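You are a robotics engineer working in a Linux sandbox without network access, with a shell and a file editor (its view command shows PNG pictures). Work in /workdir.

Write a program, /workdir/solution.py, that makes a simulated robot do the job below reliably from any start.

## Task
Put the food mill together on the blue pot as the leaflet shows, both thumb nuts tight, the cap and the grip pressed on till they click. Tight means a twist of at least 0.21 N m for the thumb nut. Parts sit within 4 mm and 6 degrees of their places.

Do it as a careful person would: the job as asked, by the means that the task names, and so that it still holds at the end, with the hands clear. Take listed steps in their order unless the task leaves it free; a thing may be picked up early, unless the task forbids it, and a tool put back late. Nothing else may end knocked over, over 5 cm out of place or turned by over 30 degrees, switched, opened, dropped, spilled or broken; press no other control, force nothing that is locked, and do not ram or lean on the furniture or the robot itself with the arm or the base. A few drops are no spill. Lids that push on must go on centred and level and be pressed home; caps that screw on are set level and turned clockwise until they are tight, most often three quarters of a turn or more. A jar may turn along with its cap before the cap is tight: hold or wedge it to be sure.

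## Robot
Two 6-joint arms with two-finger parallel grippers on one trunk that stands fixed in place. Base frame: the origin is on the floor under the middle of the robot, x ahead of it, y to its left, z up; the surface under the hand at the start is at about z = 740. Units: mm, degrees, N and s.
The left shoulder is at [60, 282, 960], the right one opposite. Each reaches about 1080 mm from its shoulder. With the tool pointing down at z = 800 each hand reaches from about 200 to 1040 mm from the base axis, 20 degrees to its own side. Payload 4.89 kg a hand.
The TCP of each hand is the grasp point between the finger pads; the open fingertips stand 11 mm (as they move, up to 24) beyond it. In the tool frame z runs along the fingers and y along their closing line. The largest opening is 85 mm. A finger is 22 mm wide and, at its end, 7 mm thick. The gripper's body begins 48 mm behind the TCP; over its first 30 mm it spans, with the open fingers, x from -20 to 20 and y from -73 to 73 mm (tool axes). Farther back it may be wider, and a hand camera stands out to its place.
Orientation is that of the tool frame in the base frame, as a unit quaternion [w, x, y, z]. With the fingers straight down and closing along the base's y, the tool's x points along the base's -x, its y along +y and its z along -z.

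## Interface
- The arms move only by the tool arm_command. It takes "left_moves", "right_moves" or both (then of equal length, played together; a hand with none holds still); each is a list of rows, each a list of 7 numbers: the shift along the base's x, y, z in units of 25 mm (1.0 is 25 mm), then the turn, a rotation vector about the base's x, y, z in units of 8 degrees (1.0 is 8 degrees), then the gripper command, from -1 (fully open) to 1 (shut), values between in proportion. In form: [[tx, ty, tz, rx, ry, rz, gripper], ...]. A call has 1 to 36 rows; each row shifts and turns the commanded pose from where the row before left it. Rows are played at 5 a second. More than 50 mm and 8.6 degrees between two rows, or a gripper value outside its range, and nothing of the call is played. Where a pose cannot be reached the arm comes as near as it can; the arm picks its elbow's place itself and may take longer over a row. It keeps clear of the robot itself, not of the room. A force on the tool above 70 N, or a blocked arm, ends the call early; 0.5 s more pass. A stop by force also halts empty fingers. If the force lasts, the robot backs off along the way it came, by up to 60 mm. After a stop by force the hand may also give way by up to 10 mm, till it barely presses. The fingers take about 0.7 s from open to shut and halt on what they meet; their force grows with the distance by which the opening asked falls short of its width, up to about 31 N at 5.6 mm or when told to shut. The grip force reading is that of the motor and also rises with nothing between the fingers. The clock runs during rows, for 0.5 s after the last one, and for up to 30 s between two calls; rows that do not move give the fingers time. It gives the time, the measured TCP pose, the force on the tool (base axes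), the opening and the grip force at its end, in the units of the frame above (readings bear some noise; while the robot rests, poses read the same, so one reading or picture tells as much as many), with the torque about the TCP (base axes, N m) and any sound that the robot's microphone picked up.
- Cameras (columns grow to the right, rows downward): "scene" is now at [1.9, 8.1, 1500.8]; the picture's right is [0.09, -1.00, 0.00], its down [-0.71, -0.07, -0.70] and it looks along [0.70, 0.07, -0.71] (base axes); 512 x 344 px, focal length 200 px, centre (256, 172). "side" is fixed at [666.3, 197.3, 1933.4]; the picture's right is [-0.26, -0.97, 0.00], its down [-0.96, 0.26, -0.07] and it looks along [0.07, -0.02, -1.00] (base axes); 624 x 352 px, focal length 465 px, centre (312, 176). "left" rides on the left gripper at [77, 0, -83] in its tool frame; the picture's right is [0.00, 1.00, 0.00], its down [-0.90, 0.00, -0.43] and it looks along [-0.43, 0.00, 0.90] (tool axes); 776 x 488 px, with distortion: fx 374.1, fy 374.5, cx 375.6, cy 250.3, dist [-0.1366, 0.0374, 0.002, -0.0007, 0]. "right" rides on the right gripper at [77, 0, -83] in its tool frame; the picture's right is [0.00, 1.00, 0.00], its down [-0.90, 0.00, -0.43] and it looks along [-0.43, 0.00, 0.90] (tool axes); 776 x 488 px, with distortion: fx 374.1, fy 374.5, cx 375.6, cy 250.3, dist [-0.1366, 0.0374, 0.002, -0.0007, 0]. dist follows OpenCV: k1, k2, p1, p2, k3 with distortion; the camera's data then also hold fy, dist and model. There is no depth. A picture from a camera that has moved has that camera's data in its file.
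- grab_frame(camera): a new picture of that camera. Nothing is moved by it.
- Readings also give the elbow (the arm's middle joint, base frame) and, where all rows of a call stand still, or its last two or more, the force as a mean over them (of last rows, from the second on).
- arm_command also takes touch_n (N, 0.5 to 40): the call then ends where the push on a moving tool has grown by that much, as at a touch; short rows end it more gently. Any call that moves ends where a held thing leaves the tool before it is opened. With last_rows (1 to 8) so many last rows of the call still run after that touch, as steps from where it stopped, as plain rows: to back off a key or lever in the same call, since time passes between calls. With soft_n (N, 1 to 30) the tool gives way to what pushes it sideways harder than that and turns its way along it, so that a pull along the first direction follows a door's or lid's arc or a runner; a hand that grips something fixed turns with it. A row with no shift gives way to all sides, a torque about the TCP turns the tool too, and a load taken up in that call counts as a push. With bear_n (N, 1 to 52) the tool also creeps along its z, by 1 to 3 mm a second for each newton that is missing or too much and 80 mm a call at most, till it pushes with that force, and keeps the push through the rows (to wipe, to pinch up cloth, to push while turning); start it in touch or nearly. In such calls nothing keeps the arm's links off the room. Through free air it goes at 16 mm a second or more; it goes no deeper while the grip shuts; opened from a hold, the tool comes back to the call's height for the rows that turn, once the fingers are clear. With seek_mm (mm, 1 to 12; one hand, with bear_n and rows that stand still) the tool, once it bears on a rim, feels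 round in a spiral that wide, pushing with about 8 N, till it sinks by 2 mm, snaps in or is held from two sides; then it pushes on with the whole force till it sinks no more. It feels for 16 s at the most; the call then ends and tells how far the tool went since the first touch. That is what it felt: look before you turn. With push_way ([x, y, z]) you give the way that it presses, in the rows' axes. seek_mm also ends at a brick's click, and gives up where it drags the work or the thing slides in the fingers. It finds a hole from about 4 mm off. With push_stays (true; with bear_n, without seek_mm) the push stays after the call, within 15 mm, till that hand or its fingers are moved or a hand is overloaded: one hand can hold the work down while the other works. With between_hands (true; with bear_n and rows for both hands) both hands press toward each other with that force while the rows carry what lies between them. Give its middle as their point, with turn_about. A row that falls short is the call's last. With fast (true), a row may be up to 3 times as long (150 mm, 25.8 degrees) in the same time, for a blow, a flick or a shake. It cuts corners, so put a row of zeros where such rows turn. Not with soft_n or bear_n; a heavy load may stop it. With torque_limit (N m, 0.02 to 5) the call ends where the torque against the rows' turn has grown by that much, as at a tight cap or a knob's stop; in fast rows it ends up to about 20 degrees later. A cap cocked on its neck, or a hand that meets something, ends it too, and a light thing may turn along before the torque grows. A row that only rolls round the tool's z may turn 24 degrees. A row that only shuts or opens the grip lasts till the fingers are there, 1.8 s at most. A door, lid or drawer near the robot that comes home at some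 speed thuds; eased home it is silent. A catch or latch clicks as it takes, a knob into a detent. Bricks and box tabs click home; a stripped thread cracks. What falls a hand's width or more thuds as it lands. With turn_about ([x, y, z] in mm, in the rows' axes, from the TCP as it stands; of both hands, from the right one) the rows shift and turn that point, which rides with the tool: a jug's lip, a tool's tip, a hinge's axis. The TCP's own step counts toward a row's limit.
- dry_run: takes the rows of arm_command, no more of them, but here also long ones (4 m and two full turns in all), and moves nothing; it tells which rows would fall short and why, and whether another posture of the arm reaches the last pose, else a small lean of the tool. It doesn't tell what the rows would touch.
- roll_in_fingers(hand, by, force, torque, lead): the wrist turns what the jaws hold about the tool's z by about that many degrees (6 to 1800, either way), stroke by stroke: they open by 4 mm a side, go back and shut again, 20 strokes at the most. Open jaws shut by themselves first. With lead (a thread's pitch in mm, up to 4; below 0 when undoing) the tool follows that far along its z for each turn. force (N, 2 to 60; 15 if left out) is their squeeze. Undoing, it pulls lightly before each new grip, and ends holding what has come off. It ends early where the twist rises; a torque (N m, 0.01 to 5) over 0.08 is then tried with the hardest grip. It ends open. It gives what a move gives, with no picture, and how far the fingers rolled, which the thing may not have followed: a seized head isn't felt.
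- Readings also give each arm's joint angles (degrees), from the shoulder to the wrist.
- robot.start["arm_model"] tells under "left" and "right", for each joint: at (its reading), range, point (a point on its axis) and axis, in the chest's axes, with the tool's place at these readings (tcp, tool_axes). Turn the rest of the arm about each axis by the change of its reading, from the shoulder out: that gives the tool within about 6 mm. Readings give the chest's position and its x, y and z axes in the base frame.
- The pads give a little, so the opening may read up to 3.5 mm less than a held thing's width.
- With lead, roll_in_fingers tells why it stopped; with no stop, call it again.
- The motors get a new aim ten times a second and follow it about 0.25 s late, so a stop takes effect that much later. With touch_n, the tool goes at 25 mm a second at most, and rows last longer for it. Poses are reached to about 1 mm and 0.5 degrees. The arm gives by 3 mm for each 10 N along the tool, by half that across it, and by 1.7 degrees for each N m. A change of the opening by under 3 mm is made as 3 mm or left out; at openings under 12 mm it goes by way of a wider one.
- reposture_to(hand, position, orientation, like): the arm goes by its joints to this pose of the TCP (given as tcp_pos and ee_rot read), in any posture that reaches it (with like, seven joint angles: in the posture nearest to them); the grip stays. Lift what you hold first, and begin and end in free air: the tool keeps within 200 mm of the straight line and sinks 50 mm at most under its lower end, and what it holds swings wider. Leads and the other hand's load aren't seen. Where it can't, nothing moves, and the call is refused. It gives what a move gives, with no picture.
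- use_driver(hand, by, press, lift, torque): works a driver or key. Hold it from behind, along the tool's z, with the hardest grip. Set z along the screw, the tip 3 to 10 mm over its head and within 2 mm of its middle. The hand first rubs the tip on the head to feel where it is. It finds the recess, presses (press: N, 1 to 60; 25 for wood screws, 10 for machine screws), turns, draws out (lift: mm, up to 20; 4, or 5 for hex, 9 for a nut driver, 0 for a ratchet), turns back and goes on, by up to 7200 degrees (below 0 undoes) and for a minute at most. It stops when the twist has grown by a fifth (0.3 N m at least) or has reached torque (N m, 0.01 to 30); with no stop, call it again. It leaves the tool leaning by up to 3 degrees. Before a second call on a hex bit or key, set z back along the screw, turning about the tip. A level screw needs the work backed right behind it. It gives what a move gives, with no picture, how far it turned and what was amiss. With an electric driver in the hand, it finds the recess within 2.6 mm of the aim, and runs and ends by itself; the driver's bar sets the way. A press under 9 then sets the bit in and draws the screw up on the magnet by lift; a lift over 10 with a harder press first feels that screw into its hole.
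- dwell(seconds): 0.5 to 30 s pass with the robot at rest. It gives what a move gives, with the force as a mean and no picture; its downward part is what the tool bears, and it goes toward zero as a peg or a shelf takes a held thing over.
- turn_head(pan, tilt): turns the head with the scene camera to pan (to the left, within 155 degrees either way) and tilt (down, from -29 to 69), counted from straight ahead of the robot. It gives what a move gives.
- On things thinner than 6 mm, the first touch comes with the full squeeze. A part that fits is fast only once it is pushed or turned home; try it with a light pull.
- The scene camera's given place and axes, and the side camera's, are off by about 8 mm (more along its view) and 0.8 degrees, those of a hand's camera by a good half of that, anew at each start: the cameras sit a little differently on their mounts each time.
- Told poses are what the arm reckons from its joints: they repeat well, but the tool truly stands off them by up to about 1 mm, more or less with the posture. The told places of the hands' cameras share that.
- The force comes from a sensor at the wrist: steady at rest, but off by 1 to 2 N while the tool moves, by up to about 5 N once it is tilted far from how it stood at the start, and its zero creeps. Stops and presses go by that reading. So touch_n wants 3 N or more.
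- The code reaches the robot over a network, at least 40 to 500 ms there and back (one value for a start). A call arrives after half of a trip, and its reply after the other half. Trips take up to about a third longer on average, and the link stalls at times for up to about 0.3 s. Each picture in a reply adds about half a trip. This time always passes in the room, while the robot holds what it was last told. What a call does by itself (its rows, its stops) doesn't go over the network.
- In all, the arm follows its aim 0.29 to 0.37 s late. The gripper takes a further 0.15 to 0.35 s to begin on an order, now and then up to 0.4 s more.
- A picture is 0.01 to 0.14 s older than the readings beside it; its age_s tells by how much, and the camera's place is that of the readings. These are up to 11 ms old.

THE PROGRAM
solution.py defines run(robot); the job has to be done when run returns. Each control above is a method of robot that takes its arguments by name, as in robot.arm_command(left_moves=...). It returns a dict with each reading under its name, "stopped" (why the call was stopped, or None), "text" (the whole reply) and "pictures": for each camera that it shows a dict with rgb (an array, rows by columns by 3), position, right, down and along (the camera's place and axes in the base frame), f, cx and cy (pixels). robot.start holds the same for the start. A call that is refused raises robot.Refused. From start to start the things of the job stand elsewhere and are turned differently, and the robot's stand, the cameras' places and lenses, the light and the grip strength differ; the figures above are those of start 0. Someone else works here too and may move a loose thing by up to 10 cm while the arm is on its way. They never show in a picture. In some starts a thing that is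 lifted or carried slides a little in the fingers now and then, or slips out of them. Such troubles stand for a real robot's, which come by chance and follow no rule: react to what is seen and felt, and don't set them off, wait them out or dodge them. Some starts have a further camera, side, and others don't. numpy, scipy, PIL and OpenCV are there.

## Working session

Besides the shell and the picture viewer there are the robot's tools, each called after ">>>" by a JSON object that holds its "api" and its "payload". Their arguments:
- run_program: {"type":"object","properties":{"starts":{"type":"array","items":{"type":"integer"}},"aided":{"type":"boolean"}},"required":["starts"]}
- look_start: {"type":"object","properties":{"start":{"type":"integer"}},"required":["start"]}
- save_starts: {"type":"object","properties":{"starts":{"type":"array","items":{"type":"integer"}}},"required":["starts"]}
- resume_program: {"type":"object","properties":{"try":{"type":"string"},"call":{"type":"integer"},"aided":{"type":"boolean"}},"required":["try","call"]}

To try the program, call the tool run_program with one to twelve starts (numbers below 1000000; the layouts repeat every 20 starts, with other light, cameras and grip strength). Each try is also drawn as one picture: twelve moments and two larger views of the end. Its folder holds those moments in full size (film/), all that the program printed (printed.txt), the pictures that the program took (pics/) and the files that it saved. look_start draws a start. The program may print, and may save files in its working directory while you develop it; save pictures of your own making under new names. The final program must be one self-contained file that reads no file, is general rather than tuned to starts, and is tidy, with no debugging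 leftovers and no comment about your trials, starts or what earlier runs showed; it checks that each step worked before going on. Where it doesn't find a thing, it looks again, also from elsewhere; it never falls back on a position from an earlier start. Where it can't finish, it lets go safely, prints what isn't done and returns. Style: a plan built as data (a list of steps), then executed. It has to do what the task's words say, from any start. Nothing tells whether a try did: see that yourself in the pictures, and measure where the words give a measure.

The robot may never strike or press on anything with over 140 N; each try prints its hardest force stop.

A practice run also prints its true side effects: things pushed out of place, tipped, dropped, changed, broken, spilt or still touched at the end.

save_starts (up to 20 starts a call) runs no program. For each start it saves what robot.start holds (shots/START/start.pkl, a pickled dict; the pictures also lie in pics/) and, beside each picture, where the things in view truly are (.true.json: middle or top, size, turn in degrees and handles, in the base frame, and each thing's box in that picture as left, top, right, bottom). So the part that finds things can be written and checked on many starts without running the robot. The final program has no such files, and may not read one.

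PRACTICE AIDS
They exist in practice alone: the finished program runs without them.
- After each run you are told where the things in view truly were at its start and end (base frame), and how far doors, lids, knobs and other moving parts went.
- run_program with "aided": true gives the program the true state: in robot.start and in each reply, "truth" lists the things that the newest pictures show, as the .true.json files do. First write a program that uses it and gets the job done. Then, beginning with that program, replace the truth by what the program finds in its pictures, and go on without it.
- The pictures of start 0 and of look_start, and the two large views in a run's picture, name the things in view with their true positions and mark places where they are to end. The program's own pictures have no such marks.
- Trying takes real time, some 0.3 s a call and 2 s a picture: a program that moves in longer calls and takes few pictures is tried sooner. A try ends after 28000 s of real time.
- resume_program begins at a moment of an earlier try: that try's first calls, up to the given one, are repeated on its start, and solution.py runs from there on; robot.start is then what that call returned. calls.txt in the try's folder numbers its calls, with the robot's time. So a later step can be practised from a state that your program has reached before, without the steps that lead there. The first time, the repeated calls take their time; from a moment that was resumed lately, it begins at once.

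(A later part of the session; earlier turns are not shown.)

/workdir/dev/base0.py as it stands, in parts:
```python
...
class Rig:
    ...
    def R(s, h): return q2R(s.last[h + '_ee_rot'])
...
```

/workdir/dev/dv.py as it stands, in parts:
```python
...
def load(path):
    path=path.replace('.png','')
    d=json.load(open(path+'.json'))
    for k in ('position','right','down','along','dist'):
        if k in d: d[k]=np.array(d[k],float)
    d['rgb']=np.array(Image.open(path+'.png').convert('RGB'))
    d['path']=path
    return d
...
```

>>> {"api": "run_program", "payload": {"starts": [42,63,84,105,126,147,168,189,210,231,252,273], "aided": true}}

```text
start 42: the program ran to its end; ended at 23 s after 21 calls; force stops 0; side effects: none; picture: runs/006_start42/film.png
truly, at the start (base frame, mm): blue enamel pot middle [796.0, 226.0, 783.0], turned -93.0 degrees; food mill bowl middle [849.0, 577.0, 790.0], turned -172.0 degrees; sieve disc middle [901.0, 3.0, 752.0], turned -77.0 degrees; spiral sweeper middle [845.0, -186.0, 798.0], turned 152.0 degrees; coil spring middle [594.0, 436.0, 754.0], turned 138.0 degrees; white collar middle [624.0, 236.0, 746.0], turned -173.0 degrees; cross bar middle [704.0, -50.0, 748.0], turned 83.0 degrees; red crank middle [582.0, -23.0, 758.0], turned -98.0 degrees; thumb nut middle [649.0, 362.0, 748.0], turned 88.0 degrees; thumb nut middle [629.0, 76.0, 748.0], turned -18.0 degrees; wooden grip middle [664.0, -244.0, 754.0], turned -50.0 degrees; red cap middle [636.0, -36.0, 749.0], turned -39.0 degrees
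truly, at the end (base frame, mm): blue enamel pot middle [796.0, 226.0, 783.0], turned -93.0 degrees; food mill bowl middle [849.0, 577.0, 790.0], turned -172.0 degrees; sieve disc middle [901.0, 3.0, 752.0], turned -77.0 degrees; spiral sweeper middle [845.0, -186.0, 798.0], turned 152.0 degrees; coil spring middle [594.0, 436.0, 754.0], turned 138.0 degrees; white collar middle [624.0, 236.0, 746.0], turned -173.0 degrees; cross bar middle [704.0, -50.0, 748.0], turned 83.0 degrees; red crank middle [582.0, -23.0, 758.0], turned -98.0 degrees; thumb nut middle [649.0, 362.0, 748.0], turned 88.0 degrees; thumb nut middle [629.0, 76.0, 748.0], turned -18.0 degrees; wooden grip middle [664.0, -244.0, 754.0], turned -50.0 degrees; red cap middle [636.0, -36.0, 749.0], turned -39.0 degrees; leaflet middle [1109.0, 60.0, 873.0], turned -90.0 degrees

start 63: the program ran to its end; ended at 24 s after 21 calls; force stops 0; side effects: none; picture: runs/006_start63/film.png
truly, at the start (base frame, mm): blue enamel pot middle [822.0, 210.0, 783.0], turned -93.0 degrees; food mill bowl middle [758.0, 574.0, 790.0], turned 178.0 degrees; sieve disc middle [861.0, -57.0, 752.0], turned -94.0 degrees; spiral sweeper middle [835.0, -268.0, 798.0], turned -139.0 degrees; coil spring middle [609.0, 338.0, 754.0], turned 91.0 degrees; white collar middle [578.0, 147.0, 746.0], turned 108.0 degrees; cross bar middle [705.0, -100.0, 748.0], turned -90.0 degrees; red crank middle [644.0, 165.0, 758.0], turned 109.0 degrees; thumb nut middle [687.0, 320.0, 748.0], turned 27.0 degrees; thumb nut middle [629.0, 267.0, 748.0], turned -38.0 degrees; wooden grip middle [614.0, -132.0, 754.0], turned 164.0 degrees; red cap middle [654.0, -13.0, 749.0], turned 131.0 degrees
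truly, at the end (base frame, mm): blue enamel pot middle [822.0, 210.0, 783.0], turned -93.0 degrees; food mill bowl middle [758.0, 574.0, 790.0], turned 178.0 degrees; sieve disc middle [861.0, -57.0, 752.0], turned -94.0 degrees; spiral sweeper middle [835.0, -268.0, 798.0], turned -139.0 degrees; coil spring middle [609.0, 338.0, 754.0], turned 91.0 degrees; white collar middle [578.0, 147.0, 746.0], turned 108.0 degrees; cross bar middle [705.0, -100.0, 748.0], turned -90.0 degrees; red crank middle [644.0, 165.0, 758.0], turned 109.0 degrees; thumb nut middle [687.0, 320.0, 748.0], turned 27.0 degrees; thumb nut middle [629.0, 267.0, 748.0], turned -38.0 degrees; wooden grip middle [614.0, -132.0, 754.0], turned 164.0 degrees; red cap middle [654.0, -13.0, 749.0], turned 131.0 degrees; leaflet middle [1059.0, -66.0, 873.0], turned -84.0 degrees

start 84: the program ran to its end; ended at 26 s after 21 calls; force stops 0; side effects: none; picture: runs/006_start84/film.png
truly, at the start (base frame, mm): blue enamel pot middle [888.0, 183.0, 783.0], turned 86.0 degrees; food mill bowl middle [778.0, 556.0, 790.0], turned 129.0 degrees; sieve disc middle [908.0, -54.0, 751.0], turned -2.0 degrees; spiral sweeper middle [893.0, -197.0, 798.0], turned -97.0 degrees; coil spring middle [735.0, 175.0, 754.0], turned 170.0 degrees; white collar middle [635.0, 158.0, 746.0], turned 180.0 degrees; cross bar middle [694.0, -180.0, 748.0], turned -63.0 degrees; red crank middle [691.0, 54.0, 758.0], turned 87.0 degrees; thumb nut middle [741.0, 260.0, 748.0], turned 81.0 degrees; thumb nut middle [580.0, -64.0, 748.0], turned -8.0 degrees; wooden grip middle [891.0, -370.0, 755.0], turned -66.0 degrees; red cap middle [623.0, 18.0, 749.0], turned 85.0 degrees
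truly, at the end (base frame, mm): blue enamel pot middle [888.0, 183.0, 783.0], turned 86.0 degrees; food mill bowl middle [778.0, 556.0, 790.0], turned 129.0 degrees; sieve disc middle [908.0, -54.0, 751.0], turned -2.0 degrees; spiral sweeper middle [893.0, -197.0, 798.0], turned -97.0 degrees; coil spring middle [735.0, 175.0, 754.0], turned 170.0 degrees; white collar middle [635.0, 158.0, 746.0], turned 180.0 degrees; cross bar middle [694.0, -180.0, 748.0], turned -63.0 degrees; red crank middle [691.0, 54.0, 758.0], turned 87.0 degrees; thumb nut middle [741.0, 260.0, 748.0], turned 81.0 degrees; thumb nut middle [580.0, -64.0, 748.0], turned -8.0 degrees; wooden grip middle [891.0, -370.0, 755.0], turned -66.0 degrees; red cap middle [623.0, 18.0, 749.0], turned 85.0 degrees; leaflet middle [1136.0, -88.0, 873.0], turned -97.0 degrees

start 105: the program ran to its end; ended at 27 s after 21 calls; force stops 0; side effects: none; picture: runs/006_start105/film.png
truly, at the start (base frame, mm): blue enamel pot middle [850.0, 256.0, 783.0], turned -95.0 degrees; food mill bowl middle [942.0, 645.0, 790.0], turned -126.0 degrees; sieve disc middle [872.0, 11.0, 751.0], turned 18.0 degrees; spiral sweeper middle [889.0, -250.0, 798.0], turned 99.0 degrees; coil spring middle [639.0, 215.0, 754.0], turned -175.0 degrees; white collar middle [709.0, 349.0, 746.0], turned 10.0 degrees; cross bar middle [750.0, -37.0, 748.0], turned -88.0 degrees; red crank middle [657.0, -32.0, 758.0], turned 169.0 degrees; thumb nut middle [653.0, 478.0, 748.0], turned 150.0 degrees; thumb nut middle [658.0, 146.0, 748.0], turned 42.0 degrees; wooden grip middle [606.0, 87.0, 754.0], turned 171.0 degrees; red cap middle [707.0, -214.0, 749.0], turned -108.0 degrees
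truly, at the end (base frame, mm): blue enamel pot middle [850.0, 256.0, 783.0], turned -95.0 degrees; food mill bowl middle [942.0, 645.0, 790.0], turned -126.0 degrees; sieve disc middle [872.0, 11.0, 751.0], turned 18.0 degrees; spiral sweeper middle [889.0, -250.0, 798.0], turned 99.0 degrees; coil spring middle [639.0, 215.0, 754.0], turned -175.0 degrees; white collar middle [709.0, 349.0, 746.0], turned 10.0 degrees; cross bar middle [750.0, -37.0, 748.0], turned -88.0 degrees; red crank middle [657.0, -32.0, 758.0], turned 169.0 degrees; thumb nut middle [653.0, 478.0, 748.0], turned 150.0 degrees; thumb nut middle [658.0, 146.0, 748.0], turned 42.0 degrees; wooden grip middle [606.0, 87.0, 754.0], turned 171.0 degrees; red cap middle [707.0, -214.0, 749.0], turned -108.0 degrees; leaflet middle [1106.0, 36.0, 873.0], turned -99.0 degrees

start 126: the program ran to its end; ended at 32 s after 21 calls; force stops 0; side effects: none; picture: runs/006_start126/film.png
truly, at the start (base frame, mm): blue enamel pot middle [867.0, 147.0, 783.0], turned -78.0 degrees; food mill bowl middle [940.0, 512.0, 790.0], turned -174.0 degrees; sieve disc middle [904.0, -154.0, 751.0], turned 61.0 degrees; spiral sweeper middle [923.0, -344.0, 798.0], turned 35.0 degrees; coil spring middle [718.0, 100.0, 754.0], turned -50.0 degrees; white collar middle [704.0, -3.0, 746.0], turned -94.0 degrees; cross bar middle [774.0, -157.0, 748.0], turned -88.0 degrees; red crank middle [682.0, -114.0, 758.0], turned -9.0 degrees; thumb nut middle [648.0, 134.0, 748.0], turned -83.0 degrees; thumb nut middle [630.0, 68.0, 748.0], turned 98.0 degrees; wooden grip middle [737.0, -324.0, 754.0], turned -118.0 degrees; red cap middle [622.0, 348.0, 749.0], turned -47.0 degrees
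truly, at the end (base frame, mm): blue enamel pot middle [867.0, 147.0, 783.0], turned -78.0 degrees; food mill bowl middle [940.0, 512.0, 790.0], turned -174.0 degrees; sieve disc middle [904.0, -154.0, 751.0], turned 61.0 degrees; spiral sweeper middle [923.0, -344.0, 798.0], turned 35.0 degrees; coil spring middle [718.0, 100.0, 754.0], turned -50.0 degrees; white collar middle [704.0, -3.0, 746.0], turned -94.0 degrees; cross bar middle [774.0, -157.0, 748.0], turned -88.0 degrees; red crank middle [682.0, -114.0, 758.0], turned -9.0 degrees; thumb nut middle [648.0, 134.0, 748.0], turned -83.0 degrees; thumb nut middle [630.0, 68.0, 748.0], turned 98.0 degrees; wooden grip middle [737.0, -324.0, 754.0], turned -118.0 degrees; red cap middle [622.0, 348.0, 749.0], turned -47.0 degrees; leaflet middle [1155.0, -118.0, 873.0], turned -91.0 degrees

start 147: the program ran to its end; ended at 22 s after 21 calls; force stops 0; side effects: none; picture: runs/006_start147/film.png
truly, at the start (base frame, mm): blue enamel pot middle [791.0, 257.0, 783.0], turned -90.0 degrees; food mill bowl middle [893.0, 602.0, 790.0], turned -41.0 degrees; sieve disc middle [807.0, 39.0, 752.0], turned -93.0 degrees; spiral sweeper middle [814.0, -201.0, 798.0], turned 11.0 degrees; coil spring middle [666.0, 290.0, 754.0], turned 180.0 degrees; white collar middle [641.0, 346.0, 746.0], turned 15.0 degrees; cross bar middle [686.0, -48.0, 748.0], turned -101.0 degrees; red crank middle [593.0, -136.0, 758.0], turned 90.0 degrees; thumb nut middle [604.0, 257.0, 748.0], turned 101.0 degrees; thumb nut middle [588.0, -33.0, 748.0], turned 157.0 degrees; wooden grip middle [645.0, 143.0, 754.0], turned -166.0 degrees; red cap middle [781.0, -100.0, 749.0], turned 16.0 degrees
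truly, at the end (base frame, mm): blue enamel pot middle [791.0, 257.0, 783.0], turned -90.0 degrees; food mill bowl middle [893.0, 602.0, 790.0], turned -41.0 degrees; sieve disc middle [807.0, 39.0, 752.0], turned -93.0 degrees; spiral sweeper middle [814.0, -201.0, 798.0], turned 11.0 degrees; coil spring middle [666.0, 290.0, 754.0], turned 180.0 degrees; white collar middle [641.0, 346.0, 746.0], turned 15.0 degrees; cross bar middle [686.0, -48.0, 748.0], turned -101.0 degrees; red crank middle [593.0, -136.0, 758.0], turned 90.0 degrees; thumb nut middle [604.0, 257.0, 748.0], turned 101.0 degrees; thumb nut middle [588.0, -33.0, 748.0], turned 157.0 degrees; wooden grip middle [645.0, 143.0, 754.0], turned -166.0 degrees; red cap middle [781.0, -100.0, 749.0], turned 16.0 degrees; leaflet middle [1044.0, -71.0, 873.0], turned -97.0 degrees

start 168: the program ran to its end; ended at 33 s after 21 calls; force stops 0; side effects: none; picture: runs/006_start168/film.png
truly, at the start (base frame, mm): blue enamel pot middle [908.0, 145.0, 783.0], turned -91.0 degrees; food mill bowl middle [913.0, 504.0, 790.0], turned 55.0 degrees; sieve disc middle [1003.0, -78.0, 752.0], turned -90.0 degrees; spiral sweeper middle [976.0, -235.0, 798.0], turned 65.0 degrees; coil spring middle [700.0, 159.0, 754.0], turned -97.0 degrees; white collar middle [778.0, 184.0, 746.0], turned 125.0 degrees; cross bar middle [737.0, -95.0, 748.0], turned -80.0 degrees; red crank middle [660.0, 86.0, 758.0], turned 92.0 degrees; thumb nut middle [736.0, 251.0, 748.0], turned -117.0 degrees; thumb nut middle [655.0, -109.0, 748.0], turned -2.0 degrees; wooden grip middle [758.0, 63.0, 754.0], turned -109.0 degrees; red cap middle [832.0, -147.0, 749.0], turned 51.0 degrees
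truly, at the end (base frame, mm): blue enamel pot middle [908.0, 145.0, 783.0], turned -91.0 degrees; food mill bowl middle [913.0, 504.0, 790.0], turned 55.0 degrees; sieve disc middle [1003.0, -78.0, 752.0], turned -90.0 degrees; spiral sweeper middle [976.0, -235.0, 798.0], turned 65.0 degrees; coil spring middle [700.0, 159.0, 754.0], turned -97.0 degrees; white collar middle [778.0, 184.0, 746.0], turned 125.0 degrees; cross bar middle [737.0, -95.0, 748.0], turned -80.0 degrees; red crank middle [660.0, 86.0, 758.0], turned 92.0 degrees; thumb nut middle [736.0, 251.0, 748.0], turned -117.0 degrees; thumb nut middle [655.0, -109.0, 748.0], turned -2.0 degrees; wooden grip middle [758.0, 63.0, 754.0], turned -109.0 degrees; red cap middle [832.0, -147.0, 749.0], turned 51.0 degrees

start 189: the program ran to its end; ended at 22 s after 21 calls; force stops 0; side effects: none; picture: runs/006_start189/film.png
truly, at the start (base frame, mm): blue enamel pot middle [796.0, 279.0, 783.0], turned -86.0 degrees; food mill bowl middle [852.0, 630.0, 790.0], turned 42.0 degrees; sieve disc middle [821.0, 59.0, 752.0], turned -92.0 degrees; spiral sweeper middle [828.0, -212.0, 798.0], turned -75.0 degrees; coil spring middle [680.0, 108.0, 754.0], turned -162.0 degrees; white collar middle [641.0, 248.0, 746.0], turned 56.0 degrees; cross bar middle [591.0, -61.0, 748.0], turned 94.0 degrees; red crank middle [789.0, -54.0, 758.0], turned 152.0 degrees; thumb nut middle [648.0, 320.0, 748.0], turned -154.0 degrees; thumb nut middle [660.0, 159.0, 748.0], turned -166.0 degrees; wooden grip middle [928.0, -43.0, 755.0], turned 34.0 degrees; red cap middle [585.0, 314.0, 749.0], turned -19.0 degrees
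truly, at the end (base frame, mm): blue enamel pot middle [796.0, 279.0, 783.0], turned -86.0 degrees; food mill bowl middle [852.0, 630.0, 790.0], turned 42.0 degrees; sieve disc middle [821.0, 59.0, 752.0], turned -92.0 degrees; spiral sweeper middle [828.0, -212.0, 798.0], turned -75.0 degrees; coil spring middle [680.0, 108.0, 754.0], turned -162.0 degrees; white collar middle [641.0, 248.0, 746.0], turned 56.0 degrees; cross bar middle [591.0, -61.0, 748.0], turned 94.0 degrees; red crank middle [789.0, -54.0, 758.0], turned 152.0 degrees; thumb nut middle [648.0, 320.0, 748.0], turned -154.0 degrees; thumb nut middle [660.0, 159.0, 748.0], turned -166.0 degrees; wooden grip middle [928.0, -43.0, 755.0], turned 34.0 degrees; red cap middle [585.0, 314.0, 749.0], turned -19.0 degrees

start 210: the program ran to its end; ended at 21 s after 21 calls; force stops 0; side effects: none; picture: runs/006_start210/film.png
truly, at the start (base frame, mm): blue enamel pot middle [833.0, 249.0, 783.0], turned -88.0 degrees; food mill bowl middle [747.0, 614.0, 790.0], turned 115.0 degrees; sieve disc middle [768.0, 19.0, 751.0], turned -94.0 degrees; spiral sweeper middle [857.0, -229.0, 798.0], turned -114.0 degrees; coil spring middle [675.0, 269.0, 754.0], turned 149.0 degrees; white collar middle [582.0, 298.0, 746.0], turned -141.0 degrees; cross bar middle [664.0, -12.0, 748.0], turned -88.0 degrees; red crank middle [617.0, 9.0, 758.0], turned -94.0 degrees; thumb nut middle [588.0, 376.0, 748.0], turned 162.0 degrees; thumb nut middle [526.0, -42.0, 748.0], turned 83.0 degrees; wooden grip middle [601.0, -184.0, 754.0], turned -176.0 degrees; red cap middle [579.0, 177.0, 749.0], turned 3.0 degrees
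truly, at the end (base frame, mm): blue enamel pot middle [833.0, 249.0, 783.0], turned -88.0 degrees; food mill bowl middle [747.0, 614.0, 790.0], turned 115.0 degrees; sieve disc middle [768.0, 19.0, 751.0], turned -94.0 degrees; spiral sweeper middle [857.0, -229.0, 798.0], turned -114.0 degrees; coil spring middle [675.0, 269.0, 754.0], turned 149.0 degrees; white collar middle [582.0, 298.0, 746.0], turned -141.0 degrees; cross bar middle [664.0, -12.0, 748.0], turned -88.0 degrees; red crank middle [617.0, 9.0, 758.0], turned -94.0 degrees; thumb nut middle [588.0, 376.0, 748.0], turned 162.0 degrees; thumb nut middle [526.0, -42.0, 748.0], turned 83.0 degrees; wooden grip middle [601.0, -184.0, 754.0], turned -176.0 degrees; red cap middle [579.0, 177.0, 749.0], turned 3.0 degrees; leaflet middle [1063.0, -46.0, 873.0], turned -89.0 degrees

start 231: the program ran to its end; ended at 22 s after 21 calls; force stops 0; side effects: none; picture: runs/006_start231/film.png
truly, at the start (base frame, mm): blue enamel pot middle [854.0, 322.0, 783.0], turned -89.0 degrees; food mill bowl middle [859.0, 696.0, 790.0], turned -164.0 degrees; sieve disc middle [911.0, 63.0, 752.0], turned -102.0 degrees; spiral sweeper middle [900.0, -140.0, 798.0], turned 59.0 degrees; coil spring middle [710.0, 293.0, 754.0], turned -145.0 degrees; white collar middle [682.0, 363.0, 746.0], turned 119.0 degrees; cross bar middle [759.0, 36.0, 748.0], turned -79.0 degrees; red crank middle [734.0, -183.0, 758.0], turned -103.0 degrees; thumb nut middle [677.0, 69.0, 748.0], turned 124.0 degrees; thumb nut middle [609.0, 233.0, 748.0], turned -180.0 degrees; wooden grip middle [666.0, 157.0, 755.0], turned -168.0 degrees; red cap middle [612.0, 419.0, 749.0], turned -104.0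 degrees
truly, at the end (base frame, mm): blue enamel pot middle [854.0, 322.0, 783.0], turned -89.0 degrees; food mill bowl middle [859.0, 696.0, 790.0], turned -164.0 degrees; sieve disc middle [911.0, 63.0, 752.0], turned -102.0 degrees; spiral sweeper middle [900.0, -140.0, 798.0], turned 59.0 degrees; coil spring middle [710.0, 293.0, 754.0], turned -145.0 degrees; white collar middle [682.0, 363.0, 746.0], turned 119.0 degrees; cross bar middle [759.0, 36.0, 748.0], turned -79.0 degrees; red crank middle [734.0, -183.0, 758.0], turned -103.0 degrees; thumb nut middle [677.0, 69.0, 748.0], turned 124.0 degrees; thumb nut middle [609.0, 233.0, 748.0], turned -180.0 degrees; wooden grip middle [666.0, 157.0, 755.0], turned -168.0 degrees; red cap middle [612.0, 419.0, 749.0], turned -104.0 degrees; leaflet middle [1119.0, 112.0, 873.0], turned -84.0 degrees

start 252: the program ran to its end; ended at 24 s after 21 calls; force stops 0; side effects: none; picture: runs/006_start252/film.png
truly, at the start (base frame, mm): blue enamel pot middle [875.0, 236.0, 783.0], turned -100.0 degrees; food mill bowl middle [841.0, 593.0, 790.0], turned -52.0 degrees; sieve disc middle [909.0, -5.0, 751.0], turned 170.0 degrees; spiral sweeper middle [861.0, -221.0, 798.0], turned 11.0 degrees; coil spring middle [646.0, 175.0, 754.0], turned 127.0 degrees; white collar middle [688.0, 348.0, 746.0], turned -38.0 degrees; cross bar middle [751.0, -89.0, 748.0], turned -87.0 degrees; red crank middle [663.0, -44.0, 758.0], turned 154.0 degrees; thumb nut middle [698.0, 277.0, 748.0], turned 156.0 degrees; thumb nut middle [723.0, 181.0, 748.0], turned 21.0 degrees; wooden grip middle [618.0, 64.0, 754.0], turned 167.0 degrees; red cap middle [725.0, 73.0, 749.0], turned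 21.0 degrees
truly, at the end (base frame, mm): blue enamel pot middle [875.0, 236.0, 783.0], turned -100.0 degrees; food mill bowl middle [841.0, 593.0, 790.0], turned -52.0 degrees; sieve disc middle [909.0, -5.0, 751.0], turned 170.0 degrees; spiral sweeper middle [861.0, -221.0, 798.0], turned 11.0 degrees; coil spring middle [646.0, 175.0, 754.0], turned 127.0 degrees; white collar middle [688.0, 348.0, 746.0], turned -38.0 degrees; cross bar middle [751.0, -89.0, 748.0], turned -87.0 degrees; red crank middle [663.0, -44.0, 758.0], turned 154.0 degrees; thumb nut middle [698.0, 277.0, 748.0], turned 156.0 degrees; thumb nut middle [723.0, 181.0, 748.0], turned 21.0 degrees; wooden grip middle [618.0, 64.0, 754.0], turned 167.0 degrees; red cap middle [725.0, 73.0, 749.0], turned 21.0 degrees; leaflet middle [1128.0, -43.0, 873.0], turned -94.0 degrees

start 273: the program ran to its end; ended at 22 s after 21 calls; force stops 0; side effects: none; picture: runs/006_start273/film.png
truly, at the start (base frame, mm): blue enamel pot middle [796.0, 301.0, 783.0], turned -96.0 degrees; food mill bowl middle [836.0, 639.0, 790.0], turned 167.0 degrees; sieve disc middle [863.0, 51.0, 752.0], turned -104.0 degrees; spiral sweeper middle [886.0, -120.0, 798.0], turned -12.0 degrees; coil spring middle [576.0, 381.0, 754.0], turned 133.0 degrees; white collar middle [659.0, 205.0, 746.0], turned 22.0 degrees; cross bar middle [694.0, 0.0, 748.0], turned -78.0 degrees; red crank middle [580.0, 44.0, 758.0], turned 0.0 degrees; thumb nut middle [641.0, 498.0, 748.0], turned 21.0 degrees; thumb nut middle [619.0, -92.0, 748.0], turned 8.0 degrees; wooden grip middle [590.0, 215.0, 754.0], turned -74.0 degrees; red cap middle [665.0, 411.0, 749.0], turned 10.0 degrees
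truly, at the end (base frame, mm): blue enamel pot middle [796.0, 301.0, 783.0], turned -96.0 degrees; food mill bowl middle [836.0, 639.0, 790.0], turned 167.0 degrees; sieve disc middle [863.0, 51.0, 752.0], turned -104.0 degrees; spiral sweeper middle [886.0, -120.0, 798.0], turned -12.0 degrees; coil spring middle [576.0, 381.0, 754.0], turned 133.0 degrees; white collar middle [659.0, 205.0, 746.0], turned 22.0 degrees; cross bar middle [694.0, 0.0, 748.0], turned -78.0 degrees; red crank middle [580.0, 44.0, 758.0], turned 0.0 degrees; thumb nut middle [641.0, 498.0, 748.0], turned 21.0 degrees; thumb nut middle [619.0, -92.0, 748.0], turned 8.0 degrees; wooden grip middle [590.0, 215.0, 754.0], turned -74.0 degrees; red cap middle [665.0, 411.0, 749.0], turned 10.0 degrees; leaflet middle [1076.0, 57.0, 873.0], turned -87.0 degrees
```

```bash
cd /workdir
python3 - <<'E'
import pickle,numpy as np
np.set_printoptions(precision=4,suppress=True,linewidth=200)
for s in range(6):
    d=pickle.load(open(f'shots/{s}/start.pkl','rb'))
    for h in ('left','right'):
        p=d['pictures'][h]; m=d['arm_model'][h]; R=np.array(m['tool_axes']).T
        print(s,h,R.T@(p['position']-d[h+'_tcp_pos']),R.T@p['right'],R.T@p['along'],p['f'],p['cx'],p['cy'],p['dist'],p['rgb'].shape,np.array(m['tcp'])+d['chest position']-d[h+'_tcp_pos'])
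E
```

```text
0 left [ 77.3752   0.5684 -83.4233] [-0.0011  1.     -0.0013] [-0.4316  0.0007  0.902 ] 374.1 375.6 250.3 [-0.1366  0.0374  0.002  -0.0007  0.    ] (488, 776, 3) [-0.1 -0.1 -0.2]
0 right [ 77.642   -0.4168 -83.9611] [-0.0012  1.     -0.0012] [-0.4316  0.0006  0.9021] 374.1 375.6 250.3 [-0.1366  0.0374  0.002  -0.0007  0.    ] (488, 776, 3) [-0.1 -0.4  0.1]
1 left [ 77.7084   0.3677 -83.6923] [-0.0017  1.      0.0013] [-0.4295 -0.002   0.9031] 374.1 375.6 250.3 [-0.1366  0.0374  0.002  -0.0007  0.    ] (488, 776, 3) [-0.1 -0.2 -0.1]
1 right [ 77.4916  -0.2923 -84.1078] [-0.0017  1.      0.0012] [-0.4294 -0.0018  0.903 ] 374.1 375.6 250.3 [-0.1366  0.0374  0.002  -0.0007  0.    ] (488, 776, 3) [-0.1 -0.1 -0.2]
2 left [ 77.2758   0.8684 -83.8306] [ 0.      1.     -0.0008] [-0.4301  0.0007  0.9028] 374.1 375.6 250.3 [-0.1366  0.0374  0.002  -0.0007  0.    ] (488, 776, 3) [ 0.2 -0.2  0.1]
2 right [ 77.5169   0.3007 -84.1845] [ 0.      1.     -0.0009] [-0.4304  0.0009  0.9027] 374.1 375.6 250.3 [-0.1366  0.0374  0.002  -0.0007  0.    ] (488, 776, 3) [0.1 0.  0.1]
3 left [ 77.7422  -0.5005 -83.7538] [0.0012 1.     0.0003] [-0.4303  0.0003  0.9027] 374.1 375.6 250.3 [-0.1366  0.0374  0.002  -0.0007  0.    ] (488, 776, 3) [0.  0.1 0. ]
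3 right [ 76.9168  -0.6407 -84.4844] [0.0013 1.     0.0001] [-0.43    0.0005  0.9029] 374.1 375.6 250.3 [-0.1366  0.0374  0.002  -0.0007  0.    ] (488, 776, 3) [-0.1  0.2  0.1]
4 left [ 77.4581   0.6904 -83.539 ] [-0.0004  1.     -0.0005] [-0.4314  0.0002  0.9021] 374.1 375.6 250.3 [-0.1366  0.0374  0.002  -0.0007  0.    ] (488, 776, 3) [-0.1 -0.1 -0.2]
4 right [ 77.4822   0.2984 -84.0087] [-0.0004  1.     -0.0006] [-0.4316  0.0004  0.9021] 374.1 375.6 250.3 [-0.1366  0.0374  0.002  -0.0007  0.    ] (488, 776, 3) [ 0.2  0.  -0.2]
5 left [ 75.9499  -0.0334 -83.5456] [ 0.0012  1.     -0.0003] [-0.4317  0.0008  0.902 ] 374.1 375.6 250.3 [-0.1366  0.0374  0.002  -0.0007  0.    ] (488, 776, 3) [ 0.   0.2 -0.4]
5 right [ 76.5595   0.3966 -84.3467] [ 0.0011  1.     -0.0003] [-0.4318  0.0007  0.902 ] 374.1 375.6 250.3 [-0.1366  0.0374  0.002  -0.0007  0.    ] (488, 776, 3) [ 0.1 -0.  -0.3]
```

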